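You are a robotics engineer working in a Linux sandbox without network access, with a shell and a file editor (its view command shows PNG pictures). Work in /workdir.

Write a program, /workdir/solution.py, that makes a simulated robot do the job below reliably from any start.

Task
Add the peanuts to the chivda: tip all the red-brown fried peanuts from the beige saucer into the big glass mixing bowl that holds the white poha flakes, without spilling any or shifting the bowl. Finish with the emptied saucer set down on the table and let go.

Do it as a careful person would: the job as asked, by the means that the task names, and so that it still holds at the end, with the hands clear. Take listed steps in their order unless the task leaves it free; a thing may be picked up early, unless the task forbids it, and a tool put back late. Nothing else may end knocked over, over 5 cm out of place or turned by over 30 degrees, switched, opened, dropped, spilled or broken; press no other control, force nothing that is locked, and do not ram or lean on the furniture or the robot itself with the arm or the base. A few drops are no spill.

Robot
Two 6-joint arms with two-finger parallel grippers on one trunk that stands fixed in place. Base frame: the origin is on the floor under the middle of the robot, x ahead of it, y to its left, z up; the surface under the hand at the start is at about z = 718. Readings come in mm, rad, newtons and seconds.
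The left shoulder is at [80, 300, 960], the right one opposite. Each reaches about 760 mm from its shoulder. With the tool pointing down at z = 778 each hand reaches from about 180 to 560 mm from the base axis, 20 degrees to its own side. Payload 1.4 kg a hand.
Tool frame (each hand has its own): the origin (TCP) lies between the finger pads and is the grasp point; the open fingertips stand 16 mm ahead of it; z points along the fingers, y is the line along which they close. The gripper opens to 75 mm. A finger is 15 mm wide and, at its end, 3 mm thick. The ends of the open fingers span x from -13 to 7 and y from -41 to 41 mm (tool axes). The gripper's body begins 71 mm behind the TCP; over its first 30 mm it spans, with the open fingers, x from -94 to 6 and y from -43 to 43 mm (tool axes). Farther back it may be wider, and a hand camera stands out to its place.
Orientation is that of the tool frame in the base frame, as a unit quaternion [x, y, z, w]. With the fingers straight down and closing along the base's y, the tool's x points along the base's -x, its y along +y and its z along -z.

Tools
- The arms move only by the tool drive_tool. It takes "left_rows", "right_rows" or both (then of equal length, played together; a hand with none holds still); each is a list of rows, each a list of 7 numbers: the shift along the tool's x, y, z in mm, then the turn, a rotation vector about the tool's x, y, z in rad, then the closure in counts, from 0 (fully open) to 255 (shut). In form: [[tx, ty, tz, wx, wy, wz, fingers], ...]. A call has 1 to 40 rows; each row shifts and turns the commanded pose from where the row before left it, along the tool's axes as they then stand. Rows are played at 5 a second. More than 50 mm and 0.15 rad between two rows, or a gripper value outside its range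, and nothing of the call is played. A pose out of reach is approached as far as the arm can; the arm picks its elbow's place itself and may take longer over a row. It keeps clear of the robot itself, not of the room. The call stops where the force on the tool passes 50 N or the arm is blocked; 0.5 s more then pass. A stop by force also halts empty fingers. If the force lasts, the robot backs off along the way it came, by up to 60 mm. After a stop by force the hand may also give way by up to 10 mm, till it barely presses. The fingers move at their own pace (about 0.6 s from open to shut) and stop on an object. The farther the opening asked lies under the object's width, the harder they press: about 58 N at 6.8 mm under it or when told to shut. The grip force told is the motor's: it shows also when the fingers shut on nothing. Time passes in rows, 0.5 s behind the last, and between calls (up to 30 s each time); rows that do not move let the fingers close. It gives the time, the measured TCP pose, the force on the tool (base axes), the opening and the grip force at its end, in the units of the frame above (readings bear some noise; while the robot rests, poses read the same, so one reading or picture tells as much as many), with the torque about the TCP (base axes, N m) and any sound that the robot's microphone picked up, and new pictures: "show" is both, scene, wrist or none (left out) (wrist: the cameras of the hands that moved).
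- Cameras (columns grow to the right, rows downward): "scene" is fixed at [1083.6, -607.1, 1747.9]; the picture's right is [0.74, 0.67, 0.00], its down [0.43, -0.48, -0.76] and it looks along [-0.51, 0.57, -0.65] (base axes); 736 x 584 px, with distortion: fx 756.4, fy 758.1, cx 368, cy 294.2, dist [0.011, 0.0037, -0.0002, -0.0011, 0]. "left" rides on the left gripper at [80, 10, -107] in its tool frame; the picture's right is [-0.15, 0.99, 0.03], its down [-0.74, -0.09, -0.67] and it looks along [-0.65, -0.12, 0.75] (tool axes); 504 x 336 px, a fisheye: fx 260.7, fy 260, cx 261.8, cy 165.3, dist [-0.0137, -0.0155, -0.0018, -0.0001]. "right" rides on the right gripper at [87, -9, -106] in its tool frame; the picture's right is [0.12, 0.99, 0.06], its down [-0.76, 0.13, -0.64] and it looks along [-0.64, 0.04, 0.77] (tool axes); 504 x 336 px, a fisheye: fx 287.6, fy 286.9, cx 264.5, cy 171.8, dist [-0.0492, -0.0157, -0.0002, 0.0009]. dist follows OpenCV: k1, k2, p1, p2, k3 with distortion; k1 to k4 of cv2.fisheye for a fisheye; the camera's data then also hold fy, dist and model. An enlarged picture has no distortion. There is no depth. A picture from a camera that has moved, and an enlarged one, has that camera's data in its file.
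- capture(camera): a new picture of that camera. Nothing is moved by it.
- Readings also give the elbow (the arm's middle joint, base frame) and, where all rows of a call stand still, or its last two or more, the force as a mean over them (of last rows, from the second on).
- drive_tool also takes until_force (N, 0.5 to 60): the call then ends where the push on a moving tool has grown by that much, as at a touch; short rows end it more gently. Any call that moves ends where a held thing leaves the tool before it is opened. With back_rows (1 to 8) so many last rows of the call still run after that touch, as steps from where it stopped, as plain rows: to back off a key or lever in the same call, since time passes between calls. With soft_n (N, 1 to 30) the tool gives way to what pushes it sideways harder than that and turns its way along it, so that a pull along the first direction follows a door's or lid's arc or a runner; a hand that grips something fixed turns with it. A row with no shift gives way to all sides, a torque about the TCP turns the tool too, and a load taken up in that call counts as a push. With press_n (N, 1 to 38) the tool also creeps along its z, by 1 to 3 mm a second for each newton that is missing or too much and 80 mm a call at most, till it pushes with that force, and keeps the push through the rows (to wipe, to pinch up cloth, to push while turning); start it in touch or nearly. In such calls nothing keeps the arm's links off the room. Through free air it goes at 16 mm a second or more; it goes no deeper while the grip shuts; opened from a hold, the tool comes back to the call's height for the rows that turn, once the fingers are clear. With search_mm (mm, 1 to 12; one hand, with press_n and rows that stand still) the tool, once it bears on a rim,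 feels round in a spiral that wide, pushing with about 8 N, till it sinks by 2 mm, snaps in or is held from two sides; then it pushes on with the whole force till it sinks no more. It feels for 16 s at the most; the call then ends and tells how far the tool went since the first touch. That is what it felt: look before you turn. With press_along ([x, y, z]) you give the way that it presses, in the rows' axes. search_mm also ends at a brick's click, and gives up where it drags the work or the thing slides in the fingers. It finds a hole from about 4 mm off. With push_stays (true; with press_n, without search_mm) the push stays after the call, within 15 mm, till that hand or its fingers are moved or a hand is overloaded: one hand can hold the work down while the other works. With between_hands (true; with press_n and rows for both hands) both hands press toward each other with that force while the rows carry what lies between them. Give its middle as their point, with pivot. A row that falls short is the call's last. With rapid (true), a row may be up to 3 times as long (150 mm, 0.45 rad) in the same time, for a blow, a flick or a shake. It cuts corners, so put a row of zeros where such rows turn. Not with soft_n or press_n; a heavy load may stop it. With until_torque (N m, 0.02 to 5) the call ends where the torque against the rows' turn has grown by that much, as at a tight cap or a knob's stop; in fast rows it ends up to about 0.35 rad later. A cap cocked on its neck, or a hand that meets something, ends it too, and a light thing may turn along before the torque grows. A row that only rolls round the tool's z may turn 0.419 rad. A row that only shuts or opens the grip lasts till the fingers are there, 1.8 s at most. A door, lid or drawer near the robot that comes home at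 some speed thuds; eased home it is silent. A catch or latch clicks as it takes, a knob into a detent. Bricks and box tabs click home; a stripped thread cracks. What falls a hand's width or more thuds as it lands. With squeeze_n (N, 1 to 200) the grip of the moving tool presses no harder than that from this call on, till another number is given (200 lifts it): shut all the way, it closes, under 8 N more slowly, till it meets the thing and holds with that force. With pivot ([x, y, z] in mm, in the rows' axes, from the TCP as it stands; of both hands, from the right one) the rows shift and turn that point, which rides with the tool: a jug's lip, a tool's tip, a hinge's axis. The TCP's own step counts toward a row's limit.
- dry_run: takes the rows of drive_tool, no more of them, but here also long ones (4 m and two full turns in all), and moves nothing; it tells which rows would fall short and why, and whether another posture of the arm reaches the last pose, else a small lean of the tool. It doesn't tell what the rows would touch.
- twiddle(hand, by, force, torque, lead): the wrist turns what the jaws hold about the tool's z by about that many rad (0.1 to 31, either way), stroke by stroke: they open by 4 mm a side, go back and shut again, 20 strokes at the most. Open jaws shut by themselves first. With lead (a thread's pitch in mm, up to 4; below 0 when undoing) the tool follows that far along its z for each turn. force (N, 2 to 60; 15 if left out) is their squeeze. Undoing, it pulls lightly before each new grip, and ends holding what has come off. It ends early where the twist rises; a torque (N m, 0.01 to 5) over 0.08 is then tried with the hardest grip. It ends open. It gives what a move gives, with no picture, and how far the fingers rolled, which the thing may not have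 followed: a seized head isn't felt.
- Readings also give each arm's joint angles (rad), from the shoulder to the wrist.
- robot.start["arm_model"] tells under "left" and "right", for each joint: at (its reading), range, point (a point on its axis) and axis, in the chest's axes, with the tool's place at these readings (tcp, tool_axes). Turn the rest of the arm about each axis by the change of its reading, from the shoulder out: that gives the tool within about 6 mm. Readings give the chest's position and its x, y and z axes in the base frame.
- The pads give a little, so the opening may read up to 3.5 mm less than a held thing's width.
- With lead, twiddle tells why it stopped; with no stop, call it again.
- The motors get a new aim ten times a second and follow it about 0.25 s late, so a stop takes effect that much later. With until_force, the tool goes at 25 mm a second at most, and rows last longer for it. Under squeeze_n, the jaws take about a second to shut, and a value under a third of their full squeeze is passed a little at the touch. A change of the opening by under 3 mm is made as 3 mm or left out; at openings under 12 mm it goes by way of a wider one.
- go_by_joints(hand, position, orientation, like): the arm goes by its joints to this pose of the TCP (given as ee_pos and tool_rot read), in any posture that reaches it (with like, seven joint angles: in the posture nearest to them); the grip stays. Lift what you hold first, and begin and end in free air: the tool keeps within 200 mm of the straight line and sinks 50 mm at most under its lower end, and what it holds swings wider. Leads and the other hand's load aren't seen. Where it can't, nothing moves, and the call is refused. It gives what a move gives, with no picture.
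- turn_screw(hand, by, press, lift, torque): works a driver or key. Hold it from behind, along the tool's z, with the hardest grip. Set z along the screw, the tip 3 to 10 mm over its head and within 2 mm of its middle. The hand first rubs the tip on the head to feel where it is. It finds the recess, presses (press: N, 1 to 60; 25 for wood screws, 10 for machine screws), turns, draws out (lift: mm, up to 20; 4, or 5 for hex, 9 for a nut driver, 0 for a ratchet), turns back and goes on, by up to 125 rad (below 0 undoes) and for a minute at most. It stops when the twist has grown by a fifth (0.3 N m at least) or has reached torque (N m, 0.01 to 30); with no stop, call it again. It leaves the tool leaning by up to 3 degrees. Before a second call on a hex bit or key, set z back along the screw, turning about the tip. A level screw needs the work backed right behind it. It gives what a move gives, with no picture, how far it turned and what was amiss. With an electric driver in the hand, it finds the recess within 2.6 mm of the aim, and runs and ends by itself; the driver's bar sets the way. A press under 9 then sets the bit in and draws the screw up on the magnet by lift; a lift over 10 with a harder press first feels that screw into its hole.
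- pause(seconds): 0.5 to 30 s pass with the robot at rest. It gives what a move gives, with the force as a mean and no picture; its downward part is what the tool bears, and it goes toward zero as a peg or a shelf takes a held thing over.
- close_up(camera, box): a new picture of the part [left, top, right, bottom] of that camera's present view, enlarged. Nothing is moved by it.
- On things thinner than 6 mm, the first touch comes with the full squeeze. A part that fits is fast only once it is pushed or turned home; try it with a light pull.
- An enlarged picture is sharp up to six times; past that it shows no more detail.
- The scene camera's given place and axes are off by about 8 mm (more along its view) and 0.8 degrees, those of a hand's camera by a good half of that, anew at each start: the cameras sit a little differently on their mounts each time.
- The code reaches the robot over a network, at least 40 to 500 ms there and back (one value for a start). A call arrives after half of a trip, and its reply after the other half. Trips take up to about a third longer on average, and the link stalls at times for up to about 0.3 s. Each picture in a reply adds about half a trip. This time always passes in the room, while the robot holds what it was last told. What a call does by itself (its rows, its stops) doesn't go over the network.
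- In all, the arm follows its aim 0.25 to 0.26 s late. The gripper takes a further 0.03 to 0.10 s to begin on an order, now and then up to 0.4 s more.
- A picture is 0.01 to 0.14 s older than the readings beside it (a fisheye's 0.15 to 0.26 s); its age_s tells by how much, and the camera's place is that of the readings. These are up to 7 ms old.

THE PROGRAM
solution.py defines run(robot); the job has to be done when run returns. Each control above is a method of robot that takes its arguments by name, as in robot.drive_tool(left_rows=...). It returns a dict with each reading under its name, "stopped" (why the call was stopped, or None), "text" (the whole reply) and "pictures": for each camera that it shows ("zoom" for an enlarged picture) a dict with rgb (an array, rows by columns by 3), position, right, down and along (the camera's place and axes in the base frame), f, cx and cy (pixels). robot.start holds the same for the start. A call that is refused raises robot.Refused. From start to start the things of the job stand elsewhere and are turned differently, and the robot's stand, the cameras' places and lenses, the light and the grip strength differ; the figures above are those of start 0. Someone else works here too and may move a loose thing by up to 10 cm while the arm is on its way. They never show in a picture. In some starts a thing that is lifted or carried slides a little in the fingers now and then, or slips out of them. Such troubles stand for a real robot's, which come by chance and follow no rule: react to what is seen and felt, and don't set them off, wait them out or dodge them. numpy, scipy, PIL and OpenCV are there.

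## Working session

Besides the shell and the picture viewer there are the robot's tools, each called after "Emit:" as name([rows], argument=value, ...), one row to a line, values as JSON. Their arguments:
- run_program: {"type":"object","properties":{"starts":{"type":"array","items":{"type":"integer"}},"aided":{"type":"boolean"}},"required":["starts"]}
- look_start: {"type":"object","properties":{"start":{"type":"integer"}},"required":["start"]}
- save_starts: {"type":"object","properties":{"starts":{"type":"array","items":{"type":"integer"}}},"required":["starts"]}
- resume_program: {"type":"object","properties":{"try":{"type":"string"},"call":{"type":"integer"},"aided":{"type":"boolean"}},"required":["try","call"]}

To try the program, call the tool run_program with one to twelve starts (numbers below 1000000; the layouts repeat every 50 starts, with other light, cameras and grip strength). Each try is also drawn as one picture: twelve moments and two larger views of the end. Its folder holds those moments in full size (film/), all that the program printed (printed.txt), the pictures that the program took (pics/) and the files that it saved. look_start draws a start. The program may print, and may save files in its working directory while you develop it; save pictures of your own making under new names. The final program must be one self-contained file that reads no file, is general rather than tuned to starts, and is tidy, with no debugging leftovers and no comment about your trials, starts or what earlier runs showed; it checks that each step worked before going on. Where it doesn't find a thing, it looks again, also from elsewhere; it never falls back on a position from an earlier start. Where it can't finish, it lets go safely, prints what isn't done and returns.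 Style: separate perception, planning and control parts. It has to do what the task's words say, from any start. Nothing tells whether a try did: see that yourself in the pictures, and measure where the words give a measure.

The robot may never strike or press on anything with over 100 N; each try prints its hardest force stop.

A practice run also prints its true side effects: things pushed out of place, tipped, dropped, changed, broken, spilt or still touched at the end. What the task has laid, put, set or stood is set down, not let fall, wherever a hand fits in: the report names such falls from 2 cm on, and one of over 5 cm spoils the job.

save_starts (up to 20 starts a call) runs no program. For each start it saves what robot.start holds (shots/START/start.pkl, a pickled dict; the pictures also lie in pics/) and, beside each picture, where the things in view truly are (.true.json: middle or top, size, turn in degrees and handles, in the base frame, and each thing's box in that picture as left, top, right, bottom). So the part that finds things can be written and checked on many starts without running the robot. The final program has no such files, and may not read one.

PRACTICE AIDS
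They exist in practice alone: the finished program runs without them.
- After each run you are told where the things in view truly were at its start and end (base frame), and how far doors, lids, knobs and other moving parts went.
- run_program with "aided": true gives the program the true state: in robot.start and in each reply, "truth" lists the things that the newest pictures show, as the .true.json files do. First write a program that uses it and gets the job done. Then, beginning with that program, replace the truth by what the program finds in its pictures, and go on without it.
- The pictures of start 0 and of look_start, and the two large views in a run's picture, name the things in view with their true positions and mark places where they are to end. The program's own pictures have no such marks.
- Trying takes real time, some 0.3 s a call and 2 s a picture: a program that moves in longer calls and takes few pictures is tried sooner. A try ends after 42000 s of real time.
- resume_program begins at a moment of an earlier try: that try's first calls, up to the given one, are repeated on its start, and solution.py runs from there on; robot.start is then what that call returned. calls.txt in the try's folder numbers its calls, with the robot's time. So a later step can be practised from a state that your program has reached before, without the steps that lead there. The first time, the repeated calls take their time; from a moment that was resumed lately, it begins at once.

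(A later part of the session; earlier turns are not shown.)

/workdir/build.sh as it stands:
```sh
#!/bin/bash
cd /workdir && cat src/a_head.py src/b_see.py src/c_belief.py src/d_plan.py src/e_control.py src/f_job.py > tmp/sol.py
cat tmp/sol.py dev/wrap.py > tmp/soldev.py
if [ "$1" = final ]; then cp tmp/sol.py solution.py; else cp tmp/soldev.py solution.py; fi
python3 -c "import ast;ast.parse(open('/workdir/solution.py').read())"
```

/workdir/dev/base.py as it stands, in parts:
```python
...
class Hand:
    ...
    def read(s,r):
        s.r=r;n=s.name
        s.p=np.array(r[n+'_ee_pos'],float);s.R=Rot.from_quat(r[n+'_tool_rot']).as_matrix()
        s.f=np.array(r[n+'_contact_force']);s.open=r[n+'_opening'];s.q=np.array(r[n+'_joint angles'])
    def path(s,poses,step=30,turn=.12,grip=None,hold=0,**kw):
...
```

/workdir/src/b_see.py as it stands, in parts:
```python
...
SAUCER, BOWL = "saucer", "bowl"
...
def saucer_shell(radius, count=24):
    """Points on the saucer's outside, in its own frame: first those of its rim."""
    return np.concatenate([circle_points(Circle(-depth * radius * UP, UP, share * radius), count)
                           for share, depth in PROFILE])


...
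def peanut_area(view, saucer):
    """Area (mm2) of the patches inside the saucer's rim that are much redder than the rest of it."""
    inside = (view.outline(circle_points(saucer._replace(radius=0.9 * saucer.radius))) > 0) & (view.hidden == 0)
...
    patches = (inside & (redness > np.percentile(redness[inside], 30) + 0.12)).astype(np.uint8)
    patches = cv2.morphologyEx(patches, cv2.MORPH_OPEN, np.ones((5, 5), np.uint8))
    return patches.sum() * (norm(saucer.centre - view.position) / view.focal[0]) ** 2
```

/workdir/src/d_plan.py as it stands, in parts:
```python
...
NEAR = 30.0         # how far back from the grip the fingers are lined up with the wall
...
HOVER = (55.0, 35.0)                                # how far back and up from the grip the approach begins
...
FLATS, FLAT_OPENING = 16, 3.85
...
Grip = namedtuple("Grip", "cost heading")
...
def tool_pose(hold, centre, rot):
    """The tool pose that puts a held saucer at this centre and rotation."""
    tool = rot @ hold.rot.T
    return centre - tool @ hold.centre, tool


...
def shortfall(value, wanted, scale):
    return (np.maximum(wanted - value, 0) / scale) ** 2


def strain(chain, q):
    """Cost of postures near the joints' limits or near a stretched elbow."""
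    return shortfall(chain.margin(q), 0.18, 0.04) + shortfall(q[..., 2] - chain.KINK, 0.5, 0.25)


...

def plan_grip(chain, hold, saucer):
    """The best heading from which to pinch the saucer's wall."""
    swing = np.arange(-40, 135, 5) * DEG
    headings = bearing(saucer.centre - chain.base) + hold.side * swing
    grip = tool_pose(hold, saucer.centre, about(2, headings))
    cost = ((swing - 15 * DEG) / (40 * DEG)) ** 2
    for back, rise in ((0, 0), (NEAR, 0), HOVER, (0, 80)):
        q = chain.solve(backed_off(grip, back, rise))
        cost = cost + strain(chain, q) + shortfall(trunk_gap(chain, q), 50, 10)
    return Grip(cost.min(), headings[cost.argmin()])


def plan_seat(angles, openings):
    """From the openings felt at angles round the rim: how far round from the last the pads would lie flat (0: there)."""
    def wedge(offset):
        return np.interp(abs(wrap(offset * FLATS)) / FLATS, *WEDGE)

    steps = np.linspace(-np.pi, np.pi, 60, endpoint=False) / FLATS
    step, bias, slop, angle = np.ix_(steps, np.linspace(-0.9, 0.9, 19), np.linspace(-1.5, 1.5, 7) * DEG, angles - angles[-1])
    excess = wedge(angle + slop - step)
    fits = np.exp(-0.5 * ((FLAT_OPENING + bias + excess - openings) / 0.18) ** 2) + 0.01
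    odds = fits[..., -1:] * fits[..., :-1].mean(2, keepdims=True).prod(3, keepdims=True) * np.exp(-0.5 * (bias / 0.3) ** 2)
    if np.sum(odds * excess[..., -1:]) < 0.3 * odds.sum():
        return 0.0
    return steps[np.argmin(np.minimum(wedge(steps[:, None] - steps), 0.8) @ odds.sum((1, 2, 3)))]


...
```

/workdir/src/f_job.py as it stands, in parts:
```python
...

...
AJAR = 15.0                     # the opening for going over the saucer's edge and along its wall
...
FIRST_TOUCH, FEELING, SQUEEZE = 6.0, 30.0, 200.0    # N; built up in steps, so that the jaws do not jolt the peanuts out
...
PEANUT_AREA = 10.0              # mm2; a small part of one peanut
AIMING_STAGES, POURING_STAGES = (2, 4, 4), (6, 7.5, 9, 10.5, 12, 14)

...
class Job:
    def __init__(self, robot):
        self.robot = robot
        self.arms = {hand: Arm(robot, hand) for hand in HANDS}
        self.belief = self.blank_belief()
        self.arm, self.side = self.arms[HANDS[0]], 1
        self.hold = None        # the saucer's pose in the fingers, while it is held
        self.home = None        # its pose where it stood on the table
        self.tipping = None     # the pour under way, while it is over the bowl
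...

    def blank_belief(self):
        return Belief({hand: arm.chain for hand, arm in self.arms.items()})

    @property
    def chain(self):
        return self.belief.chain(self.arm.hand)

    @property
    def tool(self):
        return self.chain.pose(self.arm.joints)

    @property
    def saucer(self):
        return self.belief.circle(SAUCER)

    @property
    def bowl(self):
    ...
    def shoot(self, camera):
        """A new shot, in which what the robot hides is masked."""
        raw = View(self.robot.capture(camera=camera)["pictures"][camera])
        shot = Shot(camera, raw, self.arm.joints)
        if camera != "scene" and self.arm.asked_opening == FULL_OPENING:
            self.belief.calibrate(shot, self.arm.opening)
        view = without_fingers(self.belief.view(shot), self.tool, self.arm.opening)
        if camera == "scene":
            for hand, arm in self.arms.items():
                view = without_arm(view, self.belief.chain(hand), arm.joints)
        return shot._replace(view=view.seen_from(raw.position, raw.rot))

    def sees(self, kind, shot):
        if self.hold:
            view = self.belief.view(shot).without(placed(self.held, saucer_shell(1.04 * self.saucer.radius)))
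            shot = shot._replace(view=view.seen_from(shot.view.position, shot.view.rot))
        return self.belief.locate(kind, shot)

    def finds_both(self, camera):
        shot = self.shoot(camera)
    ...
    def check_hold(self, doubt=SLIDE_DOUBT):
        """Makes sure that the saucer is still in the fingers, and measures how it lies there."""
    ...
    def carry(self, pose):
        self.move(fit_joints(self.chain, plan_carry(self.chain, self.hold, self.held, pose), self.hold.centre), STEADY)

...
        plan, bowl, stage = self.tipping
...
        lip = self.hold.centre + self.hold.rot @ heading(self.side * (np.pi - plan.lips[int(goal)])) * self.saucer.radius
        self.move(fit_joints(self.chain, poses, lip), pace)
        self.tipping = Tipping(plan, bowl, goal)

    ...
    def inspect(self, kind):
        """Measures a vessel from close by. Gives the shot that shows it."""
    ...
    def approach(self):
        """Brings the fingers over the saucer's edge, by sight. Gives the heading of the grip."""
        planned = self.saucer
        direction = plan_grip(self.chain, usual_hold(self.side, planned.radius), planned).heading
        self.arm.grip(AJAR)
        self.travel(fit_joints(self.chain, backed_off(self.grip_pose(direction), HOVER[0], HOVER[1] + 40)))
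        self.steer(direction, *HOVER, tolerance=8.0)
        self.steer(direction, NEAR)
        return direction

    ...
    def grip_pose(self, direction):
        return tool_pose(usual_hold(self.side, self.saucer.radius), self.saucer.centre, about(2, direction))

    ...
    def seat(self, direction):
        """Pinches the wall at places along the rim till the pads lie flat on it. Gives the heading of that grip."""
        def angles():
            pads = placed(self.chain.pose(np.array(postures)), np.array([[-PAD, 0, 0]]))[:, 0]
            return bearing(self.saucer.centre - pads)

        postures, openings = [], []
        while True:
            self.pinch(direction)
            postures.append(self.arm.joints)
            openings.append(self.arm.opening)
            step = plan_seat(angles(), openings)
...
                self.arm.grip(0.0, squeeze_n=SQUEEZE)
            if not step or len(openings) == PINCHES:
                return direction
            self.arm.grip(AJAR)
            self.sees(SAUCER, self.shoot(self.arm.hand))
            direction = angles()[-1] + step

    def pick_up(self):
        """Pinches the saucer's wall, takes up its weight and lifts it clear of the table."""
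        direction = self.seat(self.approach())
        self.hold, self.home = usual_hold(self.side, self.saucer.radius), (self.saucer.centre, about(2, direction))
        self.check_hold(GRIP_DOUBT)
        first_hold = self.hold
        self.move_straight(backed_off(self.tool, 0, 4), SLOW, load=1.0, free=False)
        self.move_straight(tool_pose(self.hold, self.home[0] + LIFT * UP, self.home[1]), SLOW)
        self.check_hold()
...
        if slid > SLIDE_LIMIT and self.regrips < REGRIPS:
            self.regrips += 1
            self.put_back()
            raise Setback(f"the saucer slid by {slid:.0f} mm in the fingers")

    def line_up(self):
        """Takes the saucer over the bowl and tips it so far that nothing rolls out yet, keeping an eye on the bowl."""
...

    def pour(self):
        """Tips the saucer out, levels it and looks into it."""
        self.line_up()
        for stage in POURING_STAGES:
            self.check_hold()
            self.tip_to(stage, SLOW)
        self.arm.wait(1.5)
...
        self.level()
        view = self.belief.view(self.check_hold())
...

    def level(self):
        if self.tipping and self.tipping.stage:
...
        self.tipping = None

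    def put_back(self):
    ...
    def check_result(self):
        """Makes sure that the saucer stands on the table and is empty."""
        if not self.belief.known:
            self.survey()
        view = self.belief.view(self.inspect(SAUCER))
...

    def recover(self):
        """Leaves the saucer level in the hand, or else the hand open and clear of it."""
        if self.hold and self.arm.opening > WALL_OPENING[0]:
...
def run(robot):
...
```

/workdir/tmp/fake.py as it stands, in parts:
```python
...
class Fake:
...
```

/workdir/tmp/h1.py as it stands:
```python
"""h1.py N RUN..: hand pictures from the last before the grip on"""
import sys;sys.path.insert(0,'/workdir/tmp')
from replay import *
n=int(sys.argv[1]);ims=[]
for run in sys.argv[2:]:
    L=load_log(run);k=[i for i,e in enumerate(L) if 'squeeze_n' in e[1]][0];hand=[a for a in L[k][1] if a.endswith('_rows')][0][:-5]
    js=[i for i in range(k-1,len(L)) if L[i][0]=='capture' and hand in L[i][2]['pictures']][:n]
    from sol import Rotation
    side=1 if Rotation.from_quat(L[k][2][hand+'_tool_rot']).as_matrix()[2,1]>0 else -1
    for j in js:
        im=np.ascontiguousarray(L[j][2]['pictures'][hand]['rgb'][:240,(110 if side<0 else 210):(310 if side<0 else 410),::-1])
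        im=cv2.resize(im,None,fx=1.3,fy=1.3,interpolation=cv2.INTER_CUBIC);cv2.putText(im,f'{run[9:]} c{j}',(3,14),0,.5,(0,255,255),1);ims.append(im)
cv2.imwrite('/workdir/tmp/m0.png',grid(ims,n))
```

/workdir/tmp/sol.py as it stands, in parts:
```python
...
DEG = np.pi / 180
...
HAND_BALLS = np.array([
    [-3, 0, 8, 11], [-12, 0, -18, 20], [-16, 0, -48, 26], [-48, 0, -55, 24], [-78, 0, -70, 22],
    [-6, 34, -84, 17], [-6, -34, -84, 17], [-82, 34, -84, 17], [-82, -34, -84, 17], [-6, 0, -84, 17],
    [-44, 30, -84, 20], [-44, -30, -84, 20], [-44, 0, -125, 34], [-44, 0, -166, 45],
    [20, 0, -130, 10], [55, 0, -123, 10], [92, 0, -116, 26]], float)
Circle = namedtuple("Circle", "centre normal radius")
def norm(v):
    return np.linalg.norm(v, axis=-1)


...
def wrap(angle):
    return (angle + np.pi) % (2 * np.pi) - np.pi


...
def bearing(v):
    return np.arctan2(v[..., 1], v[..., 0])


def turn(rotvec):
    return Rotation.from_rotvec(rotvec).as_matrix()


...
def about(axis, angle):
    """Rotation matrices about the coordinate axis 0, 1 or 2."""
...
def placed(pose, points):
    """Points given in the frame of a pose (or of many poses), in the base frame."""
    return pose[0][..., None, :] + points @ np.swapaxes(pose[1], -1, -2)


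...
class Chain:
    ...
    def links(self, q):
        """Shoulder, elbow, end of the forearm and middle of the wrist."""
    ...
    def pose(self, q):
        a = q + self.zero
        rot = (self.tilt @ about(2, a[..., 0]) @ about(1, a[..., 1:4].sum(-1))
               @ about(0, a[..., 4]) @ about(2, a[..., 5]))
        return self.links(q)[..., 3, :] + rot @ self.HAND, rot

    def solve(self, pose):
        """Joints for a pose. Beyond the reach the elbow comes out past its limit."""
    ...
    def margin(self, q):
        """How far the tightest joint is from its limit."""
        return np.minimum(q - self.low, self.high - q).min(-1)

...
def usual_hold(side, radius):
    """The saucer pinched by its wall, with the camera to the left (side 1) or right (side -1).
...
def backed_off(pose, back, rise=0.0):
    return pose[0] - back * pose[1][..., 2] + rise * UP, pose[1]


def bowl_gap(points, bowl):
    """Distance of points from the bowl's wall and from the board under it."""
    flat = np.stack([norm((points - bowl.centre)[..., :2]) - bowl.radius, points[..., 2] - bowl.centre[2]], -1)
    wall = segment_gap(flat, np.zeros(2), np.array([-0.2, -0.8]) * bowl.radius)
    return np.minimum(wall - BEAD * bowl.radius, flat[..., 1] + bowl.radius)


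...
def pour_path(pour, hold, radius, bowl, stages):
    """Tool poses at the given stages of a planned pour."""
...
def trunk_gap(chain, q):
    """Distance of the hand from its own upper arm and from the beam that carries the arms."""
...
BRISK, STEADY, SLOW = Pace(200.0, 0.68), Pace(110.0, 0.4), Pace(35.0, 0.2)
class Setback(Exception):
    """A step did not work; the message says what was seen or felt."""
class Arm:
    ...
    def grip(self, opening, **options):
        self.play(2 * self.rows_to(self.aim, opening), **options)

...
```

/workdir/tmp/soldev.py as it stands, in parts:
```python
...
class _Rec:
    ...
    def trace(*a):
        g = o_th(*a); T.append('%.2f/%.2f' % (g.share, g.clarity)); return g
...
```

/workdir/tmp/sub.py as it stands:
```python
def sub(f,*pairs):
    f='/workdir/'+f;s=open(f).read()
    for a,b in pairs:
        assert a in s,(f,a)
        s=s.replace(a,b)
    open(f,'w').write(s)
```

```bash
cd /workdir && export OMP_NUM_THREADS=1 && python3 - <<'E'
import sys;sys.path.insert(0,'tmp')
from sub import sub
sub('src/b_see.py',("""    log = np.log(cv2.GaussianBlur(view.rgb, (0, 0), 1.2) + 12)
    redness = log[..., 0] - log[..., 1]
""","""    redness = np.log(cv2.GaussianBlur(view.rgb, (0, 0), 1.2) + 12) @ [1, -1.5, 0.5]
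"""),("30) + 0.2))","30) + 0.12))"))
sub('src/f_job.py',
("ATTEMPTS, REGRIPS, PINCHES = 7, 2, 7","ATTEMPTS, POURS, REGRIPS, PINCHES = 9, 3, 2, 7"),
("(6, 7.5, 9, 10.5, 12)","(6, 7.5, 9, 10.5, 12, 14)"),
("        self.emptied, self.dropped, self.regrips = False, False, 0","        self.emptied, self.dropped, self.pours, self.regrips = False, False, 0, 0"),
("self.hold.centre), BRISK)","self.hold.centre), STEADY)"),
("""    def tip_to(self, goal, pace):
        plan, bowl, stage = self.tipping
        poses = pour_path(plan, self.hold, self.saucer.radius, bowl, np.linspace(stage, goal, 25))
""","""    def tip_to(self, goal, pace, arch=0.0):
        plan, bowl, stage = self.tipping
        t = np.linspace(0, 1, 25)
        poses = pour_path(plan, self.hold, self.saucer.radius, bowl, stage + t * (goal - stage))
        poses = backed_off(poses, 0, arch * np.sin(np.pi * t)[:, None])
"""),
("""        direction = self.seat(self.approach())
        self.arm.grip(0.0, squeeze_n=SQUEEZE)
""","""        direction = self.seat(self.approach())
"""),
("""            if not step or len(openings) == PINCHES:
                return direction
""","""            if not step:
                self.arm.grip(0.0, squeeze_n=SQUEEZE)
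            if not step or len(openings) == PINCHES:
                return direction
"""),
("""        self.check_hold()
        self.check_bite()

    def check_bite(self):
        \"\"\"Sets the saucer down for a new grip if it has slid toward the fingertips.\"\"\"
        slid = self.hold.centre[2] - self.first_hold.centre[2]
""","""        self.check_hold()
        slid = self.hold.centre[2] - first_hold.centre[2]
"""),
("        self.first_hold = self.hold\n","        first_hold = self.hold\n"),
("        self.first_hold = None  # that pose when it was gripped\n",""),
("""            if self.tipping.stage == 0:
                self.check_bite()
""",""),
("""    def pour(self):
        self.line_up()
""","""    def pour(self):
        \"\"\"Tips the saucer out, levels it and looks into it.\"\"\"
        self.line_up()
"""),
("""        self.emptied = True
        self.check_hold()

    def level(self):
        if self.tipping and self.tipping.stage:
            self.tip_to(0, BRISK)
            self.check_hold()
        self.tipping = None
""","""        self.emptied, self.pours = True, self.pours + 1
        self.level()
        view = self.belief.view(self.check_hold())
        if self.pours < POURS:
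            centre, rot = self.held
            self.check_empty(view, Circle(centre, rot[:, 2], self.saucer.radius))

    def level(self):
        if self.tipping and self.tipping.stage:
            self.tip_to(0, BRISK if self.emptied else STEADY, arch=20.0)
        self.tipping = None
"""),
("""        view = self.belief.view(self.inspect(SAUCER))
        self.emptied = peanut_area(view, self.saucer) < PEANUT_AREA
        if not self.emptied:
            raise Setback("peanuts are left in the saucer")
""","""        view = self.belief.view(self.inspect(SAUCER))
        self.check_empty(view, self.saucer)
"""),
("""        return shot

    # ---- Moving ----
""","""        return shot

    def check_empty(self, view, rim):
        self.emptied = peanut_area(view, rim) < PEANUT_AREA
        if not self.emptied:
            raise Setback("peanuts are left in the saucer")

    # ---- Moving ----
"""))
E
./build.sh; cat > tmp/k7.py <<'E'
# dry run of whole jobs with a perfect arm and noisy holds: clearances along every commanded row
import sys;sys.path.insert(0,'/workdir/tmp')
from fake import *
import io,contextlib
rg=np.random.default_rng(1)
def th(v,t,h,r,d):
    u=usual_hold(h.side,r);return h._replace(centre=u.centre+rg.normal(size=3)*[3,1,4],rot=turn(rg.normal(size=3)*1.5*DEG)@u.rot)
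sol.trace_held=th;sol.trace_fingers=lambda *a:None;sol.plan_seat=lambda a,o:0 if len(o)>1 else rg.choice([-1,1])*14*DEG
om=Job.move
def mv(j,path,pace,**k):
    f=j.robot;n=len(f.trace);om(j,path,pace,**k);q=np.array([a for _,a in f.trace[n:]]);c=j.chain;P=c.pose(q);b=placed(P,HAND_BALLS[:,:3])
    M['step']=max(M['step'],abs(np.diff(q,axis=0)).max()/DEG);M['trunk']=min(M['trunk'],trunk_gap(c,q).min());M['margin']=min(M['margin'],c.margin(q).min()/DEG)
    if len(j.belief.known)==2: M['hand']=min(M['hand'],(bowl_gap(b,j.bowl)-HAND_BALLS[:,3]+1e3*(norm((b-j.bowl.centre)[...,:2])>200)).min())
    o=[a for a in j.arms.values() if a is not j.arm][0];pts=lambda c,q:np.concatenate([c.links(q)[...,1:,:],(c.links(q)[...,1:2,:]+c.links(q)[...,2:3,:])/2,placed(c.pose(q),HAND_BALLS[:,:3])],-2)
    M['other']=min(M['other'],norm(pts(c,q)[:,:,None]-pts(o.chain,o.joints)).min())
    if j.hold:
        s=placed((P[0]+P[1]@j.hold.centre,P[1]@j.hold.rot),saucer_shell(j.saucer.radius));M['gap']=min(M['gap'],(bowl_gap(s,j.bowl)+1e3*(norm((s-j.bowl.centre)[...,:2])>190)).min())
        if not j.tipping: M['tilt']=max(M['tilt'],np.arccos((P[1]@j.hold.rot)[:,2,2].min())/DEG)
        M['h']=j.side*(1 if j.arm.hand=='left' else 2)
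Job.move=mv
for n in range(int(sys.argv[1]),int(sys.argv[2])):
    M=dict(h=0,step=0,trunk=999,margin=99,hand=999,other=999,gap=999,tilt=0);f=Fake(n);s=io.StringIO()
    with contextlib.redirect_stdout(s): run(f)
    print(n,'t%d'%f.t,*['%s%.0f'%(k[:2],v) for k,v in M.items()],'' if s.getvalue().startswith('Done') else s.getvalue()[:60],flush=True)
E
time python3 tmp/k7.py 0 50 | paste - -
```

```text
0 t126 h-1 st8 tr51 ma6 ha39 ot307 ga25 ti5 	1 t134 h-1 st11 tr35 ma2 ha45 ot389 ga29 ti8 
2 t145 h-1 st9 tr33 ma9 ha49 ot281 ga24 ti8 	3 t195 h1 st10 tr74 ma2 ha40 ot302 ga27 ti10 Setback: the saucer slid by 10 mm in the fingers
Done: the s	4 t128 h-1 st11 tr74 ma3 ha46 ot274 ga29 ti7 
5 t131 h-1 st8 tr65 ma8 ha43 ot316 ga16 ti6 	6 t133 h-1 st9 tr71 ma1 ha29 ot377 ga26 ti8 
7 t120 h2 st11 tr48 ma6 ha42 ot303 ga24 ti4 	8 t131 h-1 st11 tr17 ma5 ha40 ot322 ga25 ti7 
9 t133 h-1 st11 tr47 ma1 ha45 ot299 ga30 ti6 	10 t131 h-1 st10 tr71 ma1 ha32 ot314 ga19 ti5 
11 t134 h-1 st11 tr71 ma1 ha29 ot294 ga27 ti11 	12 t130 h-1 st11 tr55 ma7 ha41 ot319 ga27 ti8 
13 t131 h-1 st8 tr29 ma3 ha45 ot309 ga22 ti7 	14 t144 h-1 st11 tr18 ma3 ha44 ot264 ga26 ti10 
15 t136 h-1 st8 tr24 ma7 ha45 ot308 ga20 ti6 	16 t127 h2 st8 tr24 ma9 ha44 ot403 ga23 ti8 
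17 t126 h-1 st11 tr70 ma1 ha41 ot286 ga28 ti5 	18 t129 h-1 st11 tr57 ma1 ha44 ot290 ga31 ti6 
19 t128 h-1 st7 tr64 ma9 ha50 ot289 ga23 ti4 	20 t131 h2 st8 tr31 ma9 ha38 ot299 ga28 ti8 
21 t128 h2 st10 tr29 ma8 ha39 ot328 ga22 ti6 	22 t132 h-1 st8 tr50 ma7 ha41 ot315 ga27 ti7 
23 t129 h-1 st11 tr50 ma1 ha46 ot259 ga25 ti5 	24 t128 h1 st11 tr62 ma1 ha45 ot263 ga27 ti7 
25 t131 h2 st11 tr28 ma9 ha47 ot306 ga24 ti6 	26 t130 h1 st9 tr56 ma5 ha34 ot256 ga14 ti9 
27 t134 h-1 st10 tr56 ma1 ha22 ot306 ga20 ti9 	28 t133 h-1 st10 tr71 ma1 ha31 ot271 ga22 ti9 
29 t135 h-1 st9 tr15 ma6 ha40 ot315 ga23 ti7 	30 t131 h2 st8 tr19 ma9 ha38 ot268 ga19 ti6 
31 t131 h2 st9 tr3 ma-0 ha42 ot288 ga22 ti4 	32 t186 h2 st10 tr50 ma1 ha30 ot454 ga18 ti7 Setback: the saucer slid by 9 mm in the fingers
Done: the sa	33 t131 h1 st11 tr53 ma1 ha36 ot257 ga26 ti6 
34 t133 h-2 st11 tr71 ma1 ha42 ot424 ga24 ti6 	35 t123 h2 st8 tr58 ma9 ha41 ot326 ga27 ti6 
36 t130 h1 st11 tr69 ma1 ha36 ot274 ga22 ti12 	37 t131 h-1 st8 tr60 ma9 ha35 ot289 ga22 ti7 
38 t136 h1 st11 tr31 ma4 ha49 ot246 ga15 ti10 	39 t132 h-1 st11 tr70 ma1 ha34 ot272 ga24 ti9 
40 t122 h2 st10 tr47 ma1 ha30 ot248 ga12 ti6 	41 t187 h1 st9 tr43 ma2 ha38 ot290 ga24 ti10 Setback: the saucer slid by 10 mm in the fingers
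Done: the s	42 t189 h-1 st11 tr70 ma1 ha34 ot299 ga21 ti9 Setback: the saucer slid by 8 mm in the fingers
Done: the sa	43 t139 h-1 st10 tr30 ma8 ha44 ot293 ga26 ti7 
44 t136 h-1 st10 tr70 ma1 ha50 ot310 ga32 ti11 	45 t134 h1 st8 tr51 ma1 ha36 ot273 ga18 ti10 
46 t127 h2 st7 tr48 ma9 ha41 ot274 ga26 ti3 	47 t133 h-1 st11 tr71 ma1 ha48 ot299 ga31 ti6 
48 t133 h-1 st7 tr25 ma8 ha44 ot300 ga14 ti6 	49 t131 h-1 st10 tr50 ma-0 ha30 ot327 ga29 ti6 
real	1m46.781s
user	1m42.959s
sys	0m4.279s
```

```bash
cd /workdir && export OMP_NUM_THREADS=1 && python3 - <<'E'
import sys;sys.path.insert(0,'tmp')
from sub import sub
s=open('src/d_plan.py').read()
a=s.index('def plan_grip');b=s.index('def plan_seat')
s=s[:a]+'''def grip_costs(chain, hold, saucer, headings):
    """How ill it suits the arm to pinch the saucer's wall from each of these headings."""
    swing = hold.side * wrap(headings - bearing(saucer.centre - chain.base))
    grip = tool_pose(hold, saucer.centre, about(2, headings))
    costs = ((swing - 15 * DEG) / (40 * DEG)) ** 2
    for back, rise in ((0, 0), (NEAR, 0), HOVER, (0, 80)):
        q = chain.solve(backed_off(grip, back, rise))
        costs = costs + strain(chain, q) + shortfall(trunk_gap(chain, q), 50, 10)
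    return costs


def plan_grip(chain, hold, saucer):
    """The best heading from which to pinch the saucer's wall."""
    headings = bearing(saucer.centre - chain.base) + hold.side * np.arange(-40, 135, 5) * DEG
    costs = grip_costs(chain, hold, saucer, headings)
    return Grip(costs.min(), headings[costs.argmin()])


def choose_flat(chain, hold, saucer, flat):
    """The heading of this flat of the wall, or of one next to it where that suits the arm much better."""
    steps = np.array([0, -1, 1])
    headings = flat + steps * 2 * np.pi / FLATS
    return headings[np.argmin(grip_costs(chain, hold, saucer, headings) + 1.5 * abs(steps))]


'''+s[b:]
open('src/d_plan.py','w').write(s)
sub('src/f_job.py',("            direction = angles()[-1] + step\n","            direction = choose_flat(self.chain, self.planned_hold, self.saucer, angles()[-1] + step)\n"),
("""        planned = self.saucer
        direction = plan_grip(self.chain, usual_hold(self.side, planned.radius), planned).heading
""","""        direction = plan_grip(self.chain, self.planned_hold, self.saucer).heading
"""),
("tool_pose(usual_hold(self.side, self.saucer.radius), self.saucer.centre","tool_pose(self.planned_hold, self.saucer.centre"),
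("self.hold, self.home = usual_hold(self.side, self.saucer.radius), (","self.hold, self.home = self.planned_hold, ("),
("""    @property
    def held(self):""","""    @property
    def planned_hold(self):
        return usual_hold(self.side, self.saucer.radius)

    @property
    def held(self):"""))
E
./build.sh; for n in 8 14 29 30 31; do python3 tmp/k7.py $n $((n+1)); done
```

```text
8 t130 h-1 st10 tr55 ma9 ha45 ot322 ga25 ti6 
14 t138 h-1 st11 tr51 ma3 ha47 ot264 ga27 ti7 
29 t132 h-1 st11 tr52 ma6 ha45 ot315 ga25 ti7 
30 t124 h2 st9 tr49 ma9 ha47 ot267 ga17 ti4 
31 t123 h2 st8 tr46 ma9 ha39 ot298 ga24 ti4 
```

Emit:
run_program(starts=[31,16,30,8,45,34,28,40], aided=true)

```text
start 31: the program ran to its end; ended at 482 s after 201 calls; force stops 0; side effects: peanut plate tipped; spilled 13 ml or g; spilled 13 ml, and the words allow no drop; something was spilt; picture: runs/050_start31/film.png
truly, at the start (base frame, mm): saucer of fried peanuts middle [312.0, -212.0, 743.0], turned -62.0 degrees; glass mixing bowl middle [665.0, 36.0, 793.0], turned -87.0 degrees; saucer of chana dal middle [519.0, 388.0, 740.0], turned -60.0 degrees; spoon middle [537.0, -347.0, 737.0], turned 16.0 degrees; teaspoon middle [553.0, -407.0, 736.0], turned -3.0 degrees; flowered plate middle [597.0, -184.0, 740.0], turned -61.0 degrees; steel snack bowl middle [517.0, 534.0, 749.0], turned -63.0 degrees; napkin middle [560.0, -545.0, 731.0], its own corners [[462.0, -450.0, 730.0], [461.0, -456.0, 731.0], [469.0, -454.0, 732.0], [472.0, -451.0, 733.0]], 26% lying open; salt cup middle [678.0, -398.0, 740.0], turned -52.0 degrees; steel snack bowl middle [648.0, 483.0, 749.0], turned -69.0 degrees; round wooden board middle [638.0, 78.0, 741.0], turned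 -89.0 degrees; chilli cup middle [722.0, -253.0, 740.0], turned -47.0 degrees; kitchen scale tare button middle [465.0, 637.0, 747.0], slid to -0.0 (shut 0.0, open 2.0); artificial fir tree middle [753.0, 232.0, 811.0], turned -89.0 degrees; openwork place mat middle [659.0, 81.0, 730.0], turned -89.0 degrees; artificial spider plant middle [746.0, -121.0, 824.0], turned -89.0 degrees
truly, at the end (base frame, mm): saucer of fried peanuts middle [663.0, 54.0, 809.0], turned 174.0 degrees; glass mixing bowl middle [667.0, 45.0, 793.0], turned -82.0 degrees; saucer of chana dal middle [519.0, 388.0, 740.0], turned -60.0 degrees; spoon middle [537.0, -347.0, 737.0], turned 16.0 degrees; steel snack bowl middle [517.0, 534.0, 749.0], turned -63.0 degrees; teaspoon middle [553.0, -407.0, 736.0], turned -3.0 degrees; flowered plate middle [597.0, -184.0, 740.0], turned -61.0 degrees
truly, parts that move: kitchen scale tare button slides from 0 (shut) to 2 (open) mm: -0 at the start, -0 to -0 on the way, -0 at the end
                                                                                                                                                                                                                                                                                                                                                                                                                                                                                                                                                                                                                                                                                                                                                                                                                                                                                                                                                                                                                                                                                                                                                                                                                                                                                                                                                                                                                     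                                                                                                                                                                                                                                                                                                                                                                                                                                                                                                                                                                                                                                                                                                                                                                                                                                                                                                                                                                                                                                                                                                                                                                     end 481.4

start 16: the program ran to its end; ended at 131 s after 57 calls; force stops 0; side effects: none; picture: runs/050_start16/film.png
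truly, at the start (base frame, mm): saucer of fried peanuts middle [351.0, -96.0, 741.0], turned -146.0 degrees; glass mixing bowl middle [623.0, 42.0, 791.0], turned 127.0 degrees; saucer of chana dal middle [518.0, 339.0, 738.0], turned -105.0 degrees; spoon middle [516.0, -341.0, 736.0], turned -18.0 degrees; teaspoon middle [488.0, -399.0, 734.0], turned -25.0 degrees; flowered plate middle [572.0, -211.0, 739.0], turned -65.0 degrees; steel snack bowl middle [489.0, 475.0, 747.0], turned -136.0 degrees; salt cup middle [639.0, -412.0, 738.0], turned -91.0 degrees; steel snack bowl middle [638.0, 455.0, 747.0], turned -104.0 degrees; napkin middle [510.0, -564.0, 729.0], its own corners [[420.0, -463.0, 728.0], [420.0, -469.0, 729.0], [427.0, -467.0, 730.0], [430.0, -465.0, 732.0]], 26% lying open; kitchen scale tare button middle [487.0, 594.0, 746.0], slid to -0.0 (shut 0.0, open 2.0); chilli cup middle [708.0, -279.0, 738.0], turned -94.0 degrees; artificial spider plant middle [723.0, -160.0, 819.0], turned -93.0 degrees; round wooden board middle [631.0, 44.0, 739.0], turned -93.0 degrees; artificial fir tree middle [754.0, 187.0, 809.0], turned -93.0 degrees; openwork place mat middle [651.0, 45.0, 728.0], turned -93.0 degrees
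truly, at the end (base frame, mm): saucer of fried peanuts middle [346.0, -100.0, 741.0], turned -138.0 degrees; glass mixing bowl middle [623.0, 42.0, 791.0], turned 127.0 degrees; steel snack bowl middle [489.0, 475.0, 747.0], turned -136.0 degrees; kitchen scale tare button middle [487.0, 594.0, 746.0], slid to -0.0 (shut 0.0, open 2.0); teaspoon middle [488.0, -399.0, 734.0], turned -25.0 degrees; saucer of chana dal middle [518.0, 339.0, 738.0], turned -105.0 degrees; spoon middle [516.0, -341.0, 736.0], turned -18.0 degrees
truly, parts that move: kitchen scale tare button slides from 0 (shut) to 2 (open) mm: -0 at the start, -0 to -0 on the way, -0 at the end
                                                                                                                                                                                                                                                                                                                                                                                                                                                                                                                                                                                                                                                                                                                                                                                                                                                                                                                                                                                                                                                                                                                                                                                                                                                                                                                                                                                                                                                                                                                                                                                                                                                                                                                                                                                            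                                                                                                                                                                                                                                                                                                                                                                                                                                                                                                                                                                                                                                                                                                                                                                                              end 130.7

start 30: the program ran to its end; ended at 121 s after 55 calls; force stops 0; side effects: none; picture: runs/050_start30/film.png
truly, at the start (base frame, mm): saucer of fried peanuts middle [347.0, -120.0, 729.0], turned -179.0 degrees; glass mixing bowl middle [673.0, 118.0, 779.0], turned -132.0 degrees; teaspoon middle [534.0, -369.0, 723.0], turned -14.0 degrees; saucer of chana dal middle [530.0, 403.0, 726.0], turned -58.0 degrees; spoon middle [570.0, -310.0, 724.0], turned 2.0 degrees; napkin middle [533.0, -500.0, 718.0], its own corners [[443.0, -399.0, 716.0], [442.0, -405.0, 718.0], [449.0, -403.0, 719.0], [453.0, -401.0, 720.0]], 26% lying open; flowered plate middle [594.0, -146.0, 727.0], turned -65.0 degrees; steel snack bowl middle [524.0, 554.0, 736.0], turned -116.0 degrees; salt cup middle [682.0, -370.0, 727.0], turned -118.0 degrees; turmeric cup middle [678.0, -455.0, 727.0], turned -52.0 degrees; round wooden board middle [652.0, 109.0, 728.0], turned -93.0 degrees; openwork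 place mat middle [672.0, 110.0, 717.0], turned -93.0 degrees; steel snack bowl middle [679.0, 500.0, 736.0], turned -40.0 degrees; kitchen scale tare button middle [507.0, 652.0, 734.0], slid to -0.0 (shut 0.0, open 2.0); artificial fir tree middle [775.0, 252.0, 792.0], turned -93.0 degrees; artificial spider plant middle [745.0, -95.0, 809.0], turned -93.0 degrees
truly, at the end (base frame, mm): saucer of fried peanuts middle [346.0, -122.0, 729.0], turned 180.0 degrees; glass mixing bowl middle [673.0, 118.0, 779.0], turned -132.0 degrees; saucer of chana dal middle [530.0, 403.0, 726.0], turned -58.0 degrees; napkin middle [533.0, -500.0, 718.0], its own corners [[443.0, -399.0, 716.0], [442.0, -405.0, 718.0], [449.0, -403.0, 719.0], [453.0, -401.0, 720.0]], 26% lying open
truly, parts that move: kitchen scale tare button slides from 0 (shut) to 2 (open) mm: -0 at the start, -0 to -0 on the way, -0 at the end
                                                                                                                                                                                                                                                                                                                                                                                                                                                                                                                                                                                                                                                                                                                                                                                                                                                                                                                                                                                                                                                                                                                                                                                                                                                                                                                                                                                                                                                                                                                            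                                                                                                                                                                                                                                                                                                                                                                                                                                                                                                                                                                                                                                                                                                                                                                                                                                                                                                                                                                                                                                                              end 121.0

start 8: the program ran to its end; ended at 168 s after 72 calls; force stops 0; side effects: none; picture: runs/050_start8/film.png
truly, at the start (base frame, mm): saucer of fried peanuts middle [339.0, -93.0, 749.0], turned -86.0 degrees; glass mixing bowl middle [721.0, 66.0, 800.0], turned -44.0 degrees; saucer of chana dal middle [578.0, 369.0, 746.0], turned -92.0 degrees; teaspoon middle [568.0, -364.0, 742.0], turned -36.0 degrees; spoon middle [608.0, -297.0, 744.0], turned -17.0 degrees; steel snack bowl middle [559.0, 528.0, 755.0], turned -124.0 degrees; flowered plate middle [641.0, -169.0, 747.0], turned -64.0 degrees; napkin middle [588.0, -529.0, 737.0], its own corners [[494.0, -429.0, 736.0], [493.0, -435.0, 737.0], [501.0, -433.0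, 738.0], [504.0, -431.0, 739.0]], 26% lying open; steel snack bowl middle [709.0, 490.0, 755.0], turned -110.0 degrees; round wooden board middle [694.0, 92.0, 747.0], turned -92.0 degrees; kitchen scale tare button middle [510.0, 656.0, 754.0], slid to -0.0 (shut 0.0, open 2.0); salt cup middle [766.0, -356.0, 746.0], turned -57.0 degrees; turmeric cup middle [749.0, -437.0, 746.0], turned -143.0 degrees; openwork place mat middle [715.0, 94.0, 736.0], turned -92.0 degrees; artificial fir tree middle [816.0, 241.0, 814.0], turned -92.0 degrees; artificial spider plant middle [793.0, -113.0, 827.0], turned -92.0 degrees
truly, at the end (base frame, mm): saucer of fried peanuts middle [340.0, -84.0, 749.0], turned -83.0 degrees; glass mixing bowl middle [721.0, 66.0, 800.0], turned -44.0 degrees; saucer of chana dal middle [578.0, 369.0, 746.0], turned -92.0 degrees
truly, parts that move: kitchen scale tare button slides from 0 (shut) to 2 (open) mm: -0 at the start, -0 to -0 on the way, -0 at the end
                                                                                                                                                                                                                                                                                                                                                                                                                                                                                                                                                                                                                                                                                                                                                                                                                                                                                                                                                                                                                                                                                                                                                                                                                                                                                                                                                                                                                                    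                                                                                                                                                                                                                                                                                                                                                                                                                                                                                                                                                                                                                                                                                                                                                                                                                                                                                                                                                                                                                                                                                                                                                      end 167.5

start 45: the program ran to its end; ended at 125 s after 59 calls; force stops 0; side effects: none; picture: runs/050_start45/film.png
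truly, at the start (base frame, mm): saucer of fried peanuts middle [359.0, -54.0, 831.0], turned -57.0 degrees; glass mixing bowl middle [773.0, 107.0, 887.0], turned 35.0 degrees; spoon middle [580.0, -369.0, 824.0], turned 3.0 degrees; saucer of chana dal middle [642.0, 422.0, 827.0], turned -67.0 degrees; teaspoon middle [624.0, -446.0, 823.0], turned -7.0 degrees; flowered plate middle [673.0, -190.0, 828.0], turned -66.0 degrees; steel snack bowl middle [604.0, 570.0, 838.0], turned -75.0 degrees; napkin middle [597.0, -591.0, 817.0], its own corners [[496.0, -475.0, 816.0], [495.0, -481.0, 817.0], [503.0, -480.0, 818.0], [507.0, -477.0, 820.0]], 26% lying open; round wooden board middle [745.0, 101.0, 829.0], turned -94.0 degrees; salt cup middle [787.0, -413.0, 827.0], turned -101.0 degrees; chilli cup middle [808.0, -276.0, 827.0], turned -72.0 degrees; openwork place mat middle [768.0, 102.0, 816.0], turned -94.0 degrees; turmeric cup middle [772.0, -520.0, 827.0], turned -68.0 degrees
truly, at the end (base frame, mm): saucer of fried peanuts middle [355.0, -47.0, 831.0], turned -55.0 degrees; glass mixing bowl middle [773.0, 107.0, 887.0], turned 35.0 degrees; spoon middle [580.0, -369.0, 824.0], turned 3.0 degrees; saucer of chana dal middle [642.0, 422.0, 827.0], turned -67.0 degrees; teaspoon middle [624.0, -446.0, 823.0], turned -7.0 degrees; napkin middle [597.0, -591.0, 817.0], its own corners [[496.0, -475.0, 816.0], [495.0, -481.0, 817.0], [503.0, -480.0, 818.0], [507.0, -477.0, 820.0]], 26% lying open
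                                                                                                                                                                                                                                                                                                                                                                                                                                                                                                                                                                                                                                                                                                                                                                                                                                                                                                                                                                                                                                                                                                                                                                                                                                                                                                                                                                                                                                                                                                                                                                                                                                                                                                                                                                                                                                                                                                                                                                                                                                                                                                                                                                                                                                                                                                                                                                                                                                                                                                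                                                                                          end 124.6

start 34: the program ran to its end; ended at 154 s after 69 calls; force stops 0; side effects: none; picture: runs/050_start34/film.png
truly, at the start (base frame, mm): saucer of fried peanuts middle [43.0, -690.0, 856.0], turned 86.0 degrees; glass mixing bowl middle [189.0, -988.0, 913.0], turned -122.0 degrees
truly, at the end (base frame, mm): saucer of fried peanuts middle [44.0, -691.0, 856.0], turned 85.0 degrees; glass mixing bowl middle [189.0, -988.0, 913.0], turned -122.0 degrees
                                                                                                                                                                                                                                                                                                                                                                                                                                                                                                                                                                                                                                                                                                                                                                                                                                                                                                                                                                                                                                                                                                                                                                                                                                                                                                                                                                                                                                                                                                                                                                                                                                                                                                                                                                                                                                                                  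                                                                                                                                                                                                                                                                                                                                                                                                                                                                                                                                                                                                                                                                                                                        end 153.4

start 28: the program ran to its end; ended at 150 s after 75 calls; force stops 0; side effects: none; picture: runs/050_start28/film.png
truly, at the start (base frame, mm): saucer of fried peanuts middle [363.0, -40.0, 862.0], turned 126.0 degrees; glass mixing bowl middle [793.0, 160.0, 920.0], turned 19.0 degrees; teaspoon middle [638.0, -368.0, 856.0], turned -15.0 degrees; saucer of chana dal middle [665.0, 488.0, 859.0], turned -77.0 degrees; spoon middle [702.0, -296.0, 857.0], turned 7.0 degrees; napkin middle [668.0, -515.0, 849.0], its own corners [[564.0, -404.0, 848.0], [563.0, -411.0, 849.0], [571.0, -409.0, 850.0], [575.0, -406.0, 852.0]], 26% lying open; flowered plate middle [727.0, -116.0, 860.0], turned -64.0 degrees; round wooden board middle [786.0, 173.0, 861.0], turned -92.0 degrees; steel snack bowl middle [654.0, 639.0, 871.0], turned -98.0 degrees; openwork place mat middle [809.0, 176.0, 848.0], turned -92.0 degrees
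truly, at the end (base frame, mm): saucer of fried peanuts middle [364.0, -33.0, 862.0], turned 128.0 degrees; glass mixing bowl middle [793.0, 160.0, 920.0], turned 19.0 degrees; teaspoon middle [638.0, -368.0, 856.0], turned -15.0 degrees; saucer of chana dal middle [665.0, 488.0, 859.0], turned -77.0 degrees; napkin middle [668.0, -515.0, 849.0], its own corners [[564.0, -404.0, 848.0], [563.0, -411.0, 849.0], [571.0, -409.0, 850.0], [575.0, -406.0, 852.0]], 26% lying open
                                                                                                                                                                                                                                                                                                                                                                                                                                                                                                                                                                                                                                                                                                                                                                                                                                                                                                                                                                                                                                                                                                                                                                                                                                                                                                                                                                                                                                                                                                                                                                                                                                                                                                                                                                                                                                                                                                                                                                                              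                                                                                                                                                                                                                                                                                                                                                                                                                                                                                                                                                                                            end 150.0

start 40: the program ran to its end; ended at 123 s after 61 calls; force stops 0; side effects: none; picture: runs/050_start40/film.png
truly, at the start (base frame, mm): saucer of fried peanuts middle [388.0, -46.0, 755.0], turned -40.0 degrees; glass mixing bowl middle [676.0, 143.0, 806.0], turned 10.0 degrees; spoon middle [568.0, -265.0, 750.0], turned 13.0 degrees; saucer of chana dal middle [568.0, 436.0, 752.0], turned -71.0 degrees; teaspoon middle [625.0, -319.0, 748.0], turned 26.0 degrees; napkin middle [613.0, -456.0, 743.0], its own corners [[515.0, -363.0, 742.0], [515.0, -369.0, 743.0], [522.0, -367.0, 744.0], [525.0, -364.0, 745.0]], 26% lying open; round wooden board middle [681.0, 160.0, 754.0], turned -88.0 degrees; flowered plate middle [644.0, -99.0, 753.0], turned -60.0 degrees; steel snack bowl middle [512.0, 604.0, 762.0], turned -105.0 degrees; openwork place mat middle [701.0, 163.0, 742.0], turned -88.0 degrees; steel snack bowl middle [659.0, 565.0, 762.0], turned -64.0 degrees; salt cup middle [768.0, -235.0, 752.0], turned -139.0 degrees; artificial fir tree middle [791.0, 313.0, 821.0], turned -88.0 degrees; turmeric cup middle [764.0, -436.0, 752.0], turned -147.0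 degrees; kitchen scale tare button middle [507.0, 709.0, 759.0], slid to -0.0 (shut 0.0, open 2.0)
truly, at the end (base frame, mm): saucer of fried peanuts middle [388.0, -45.0, 755.0], turned -42.0 degrees; glass mixing bowl middle [676.0, 143.0, 806.0], turned 10.0 degrees; saucer of chana dal middle [568.0, 436.0, 752.0], turned -71.0 degrees; spoon middle [568.0, -265.0, 750.0], turned 13.0 degrees
truly, parts that move: kitchen scale tare button slides from 0 (shut) to 2 (open) mm: -0 at the start, -0 to -0 on the way, -0 at the end
                                                                                                                                                                                                                                                                                                                                                                                                                                                                                                                                                                                                                                                                                                                                                                                                                                                                                                                                                                                                                                                                                                                                                                                                                                                                                                                                                                                                                                                                                                                                                                                                                                                                                                                                                                                                                                                                                                                           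                                                                                                                                                                                                                                                                                                                                                                                                                                                                                                                                                                                                                                                               end 123.3
```

```bash
cd /workdir; python3 tmp/sm.py 050
```

```text
* 050_start16 right 1 130.7 s   area ['0.0', '0.0']
   seat 4.3 off 2.3
   in [ 0.4  0.1 -0.5] rot [-2.1  1.4  1.4] tilt 2.7 | bite 0 0 -6 -8 -10 -11 -11 -13 -13 -13 -11 -15 -12 | cx -5 -5 -4 -1 0 -2 -2 -0 -0 -0 1 1 3 | op 4.1 3.4 3.1
   lip (-3 12 14) (-0 4 18) (5 2 28) gap 33.0 hand 60.0 bowl SSRRRR
* 050_start28 left -1 150.0 s   area ['0.0', '0.0']
   seat 5.2 5.9 4.1 off 0.8 -8.1 4.1
   in [ 1.  -0.9  0.8] rot [ 2.   3.6 -3.6] tilt 5.4 | bite -4 -4 -3 -3 -6 -6 -6 -6 -6 -6 -6 -11 -11 | cx -6 -6 -6 -6 -5 -2 -6 -6 -6 -6 -6 -4 -2 | op 4.1 3.7
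   lip (-14 -4 2) (-18 -9 3) (-12 -12 20) gap 26.0 hand 41.0 bowl SSLLLL
* 050_start30 right 1 121.0 s   area ['0.0', '0.0']
   seat 3.9 off -1.8
   in [ 1.5 -0.  -0.4] rot [-1.6  0.5  0.5] tilt 2.0 | bite -3 -3 -3 -0 -1 -3 -2 -2 -2 -2 -4 -4 -4 | cx -7 -7 -7 -6 -8 -8 -8 -8 -8 -8 -7 -7 -7 | op 3.5
   lip (-11 4 12) (-7 2 5) (-2 5 12) gap 29.0 hand 37.0 bowl SSRRRR
* 050_start31 right 1 left -1 left -1 left -1 481.4 s ['Setback: the right arm was stopped: stopped in row 5 (right hand): the held thing left the tool; the commanded', "Setback: the hand's camera does not show the saucer where it was seen", "Setback: the hand's camera does not show the saucer where it was seen", 'Setback: the saucer was lost from sight on the way to it', "Setback: the hand's camera does not show the saucer where it was seen", 'Setback: the saucer was lost from sight on the way to it', 'Setback: the saucer was lost from sight on the way to it', "Setback: the hand's camera does not show the saucer where it was seen", "Setback: the hand's camera does not show the saucer where it was seen", 'Not done: the peanuts are not all in the bowl.'] NOT DONE area []
   seat 5.0 4.0 off 4.4 -1.2
   in [-0.  -0.4 -0. ] rot [-1.6  0.4  0.4] tilt 1.7 | bite -0 -5 -14 -9 | cx -6 -8 -4 -4 | op 4.0 3.6 3.3
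   lip gap 4.0 hand 32.0 bowl SSRRrSSSLSSSlSLSSSlSLSSLSSSlSLSSLSSLSSSlSL
* 050_start34 right -1 153.4 s   area ['0.0', '0.0']
   seat 4.6 4.3 off -3.3 1.1
   in [-0.5  0.3  0.5] rot [ 1.8  0.1 -0.1] tilt 2.1 | bite 0 0 -1 -1 0 -0 1 0 1 1 -1 -1 1 | cx -7 -7 -8 -8 -8 -6 -7 -6 -6 -6 -8 -8 -5 | op 4.0
   lip (-12 0 3) (-8 2 6) (-5 3 9) gap 29.0 hand 49.0 bowl SSRRRR
* 050_start40 right 1 123.3 s   area ['0.0', '0.0']
   seat 3.5 off 0.5
   in [3.3 0.5 1.1] rot [-1.5 -0.1 -0.1] tilt 1.6 | bite -1 -2 -2 -3 -8 -8 -8 -8 -8 -6 -6 -7 -7 | cx -3 -2 -2 -4 -2 -5 -5 -5 -4 -4 -4 -5 -5 | op 3.5
   lip (-19 2 8) (-16 3 7) (-8 3 9) gap 20.0 hand 37.0 bowl SSRRRR
* 050_start45 left -1 124.6 s   area ['0.0', '0.0']
   seat 4.2 off 1.9
   in [ 0.6 -0.1  0.2] rot [ 1.6  0.7 -0.7] tilt 1.9 | bite -0 -0 -0 -0 -2 -2 -2 -6 -7 -7 -7 -7 -7 | cx -6 -6 -6 -6 -6 -6 -6 -8 -8 -8 -8 -8 -8 | op 4.0
   lip (-13 -5 6) (-6 -6 5) (-4 -8 12) gap 30.0 hand 50.0 bowl SSLLLL
* 050_start8 left -1 167.5 s   area ['0.0', '0.0']
   seat 5.1 5.1 4.1 off -8.4 7.3 1.5
   in [-0.9 -0.4  0.3] rot [ 2.   0.5 -0.5] tilt 2.2 | bite -1 -1 -3 -4 -3 -3 -3 -6 -6 -6 -6 -6 -2 | cx -7 -7 -8 -8 -8 -8 -8 -9 -9 -9 -9 -9 -8 | op 3.7
   lip (-12 -8 15) (-7 -10 -0) (2 -10 7) gap 28.0 hand 46.0 bowl SSLLLL
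```

```bash
cd /workdir && export OMP_NUM_THREADS=1; sed -n '/seat 4.0/,/Setback/p' runs/050_start31/printed.txt | cut -c1-200 | head -30; python3 tmp/h1.py 8 050_start31 050_start16
```

```text
[ 27  45.7] seat 4.0 step 0.0 off -1.2
[ 28  46.8] grip 0.0 4.0 53.0
[ 29  46.8] hold bite [-0.4  0.8] cx -5.6 rot [-1.6  0.4  0.4] op 4.0 tilt 1.7 true 2 err [-3.4  3.1 -4.8] 
[ 30  50.2] move r err [-0.5 -0.8 -3.2] dq [ 0.1  0.3  0.  -0.5  0.5 -0.2] q [-13.  48. 107.  49. -38. -38.] W 2.40 f [2.9, -2.2, -5.5] op 4.0
[ 31  52.6] move r err [-2.  -0.9 -3.2] dq [ 0.2  0.4  0.1 -0.2  0.9 -0.1] q [-12.  44. 109.  50. -37. -37.] W 3.17 f [2.5, -2.4, 0.3] op 3.6
[ 32  52.6] hold bite [-4.8  1. ] cx -7.5 rot [-2.3 -0.4 -0.4] op 3.6 tilt 0.6 true 1 err [-2.8  6.1 -4. ] 
[ 32  52.6] == line_up right 1 zero [-0.1  0.1 -0.1  0.9 -0.3  0.5] cam [-3.4 -1.5 -0.5] F [ 0.  -0.8  0.4  0.2 -2.9  0.5]
[ 33  61.9] move r err [-3.9 -3.4 -3.8] dq [-0.1 -0.3  0.4  1.2  0.3 -0.3] q [21. 46. 73. 19. -6. 83.] W 3.80 f [-6.5, -3.2, -3.3] op 3.3
[ 34  61.9] hold bite [-14.    1.2] cx -4.2 rot [3.  1.5 1.5] op 3.3 tilt 7.1 true 7 err [ 2.8  4.9 -2.8] lip [ 69. -36.  39.] gap 16 hand 47
[ 34  61.9] sees bowl right True [663.4  38.3 831.8] r 81.8 [-1.6  2.3 -3.2] (0.32 1.00 d0 s0.7) (0.32 1.00 d60 s0.3)
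[ 35  65.7] move r err [ 0.2  3.8 -1.8] dq [ 0.2  0.6 -0.7  0.2 -0.5  0.4] q [25. 41. 79. 11. 11. 70.] W 3.90 f [5.7, 1.9, -3.9] op 4.0
[ 36  65.7] hold bite [-9.2  0.8] cx -4.1 rot [-2.3 -1.  -1. ] op 4.0 tilt 22.7 true 34 err [ 8.2 16.6 34.6] lip [12. 30. 13.] gap 4 hand 32
[ 36  65.7] sees bowl right False [663.4  38.3 831.8] r 81.8 [-1.6  2.3 -3.2] ['0.28/0.75']
[ 37  65.7] sees bowl scene True [663.7  38.  832. ] r 81.9 [-1.3  2.  -3. ] (0.68 0.92 d0 s3.1) (0.68 0.92 d60 s2.6)
Setback: the right arm was stopped: stopped in row 5 (right hand): the held thing left the tool; the commanded pose is now the measured one
```

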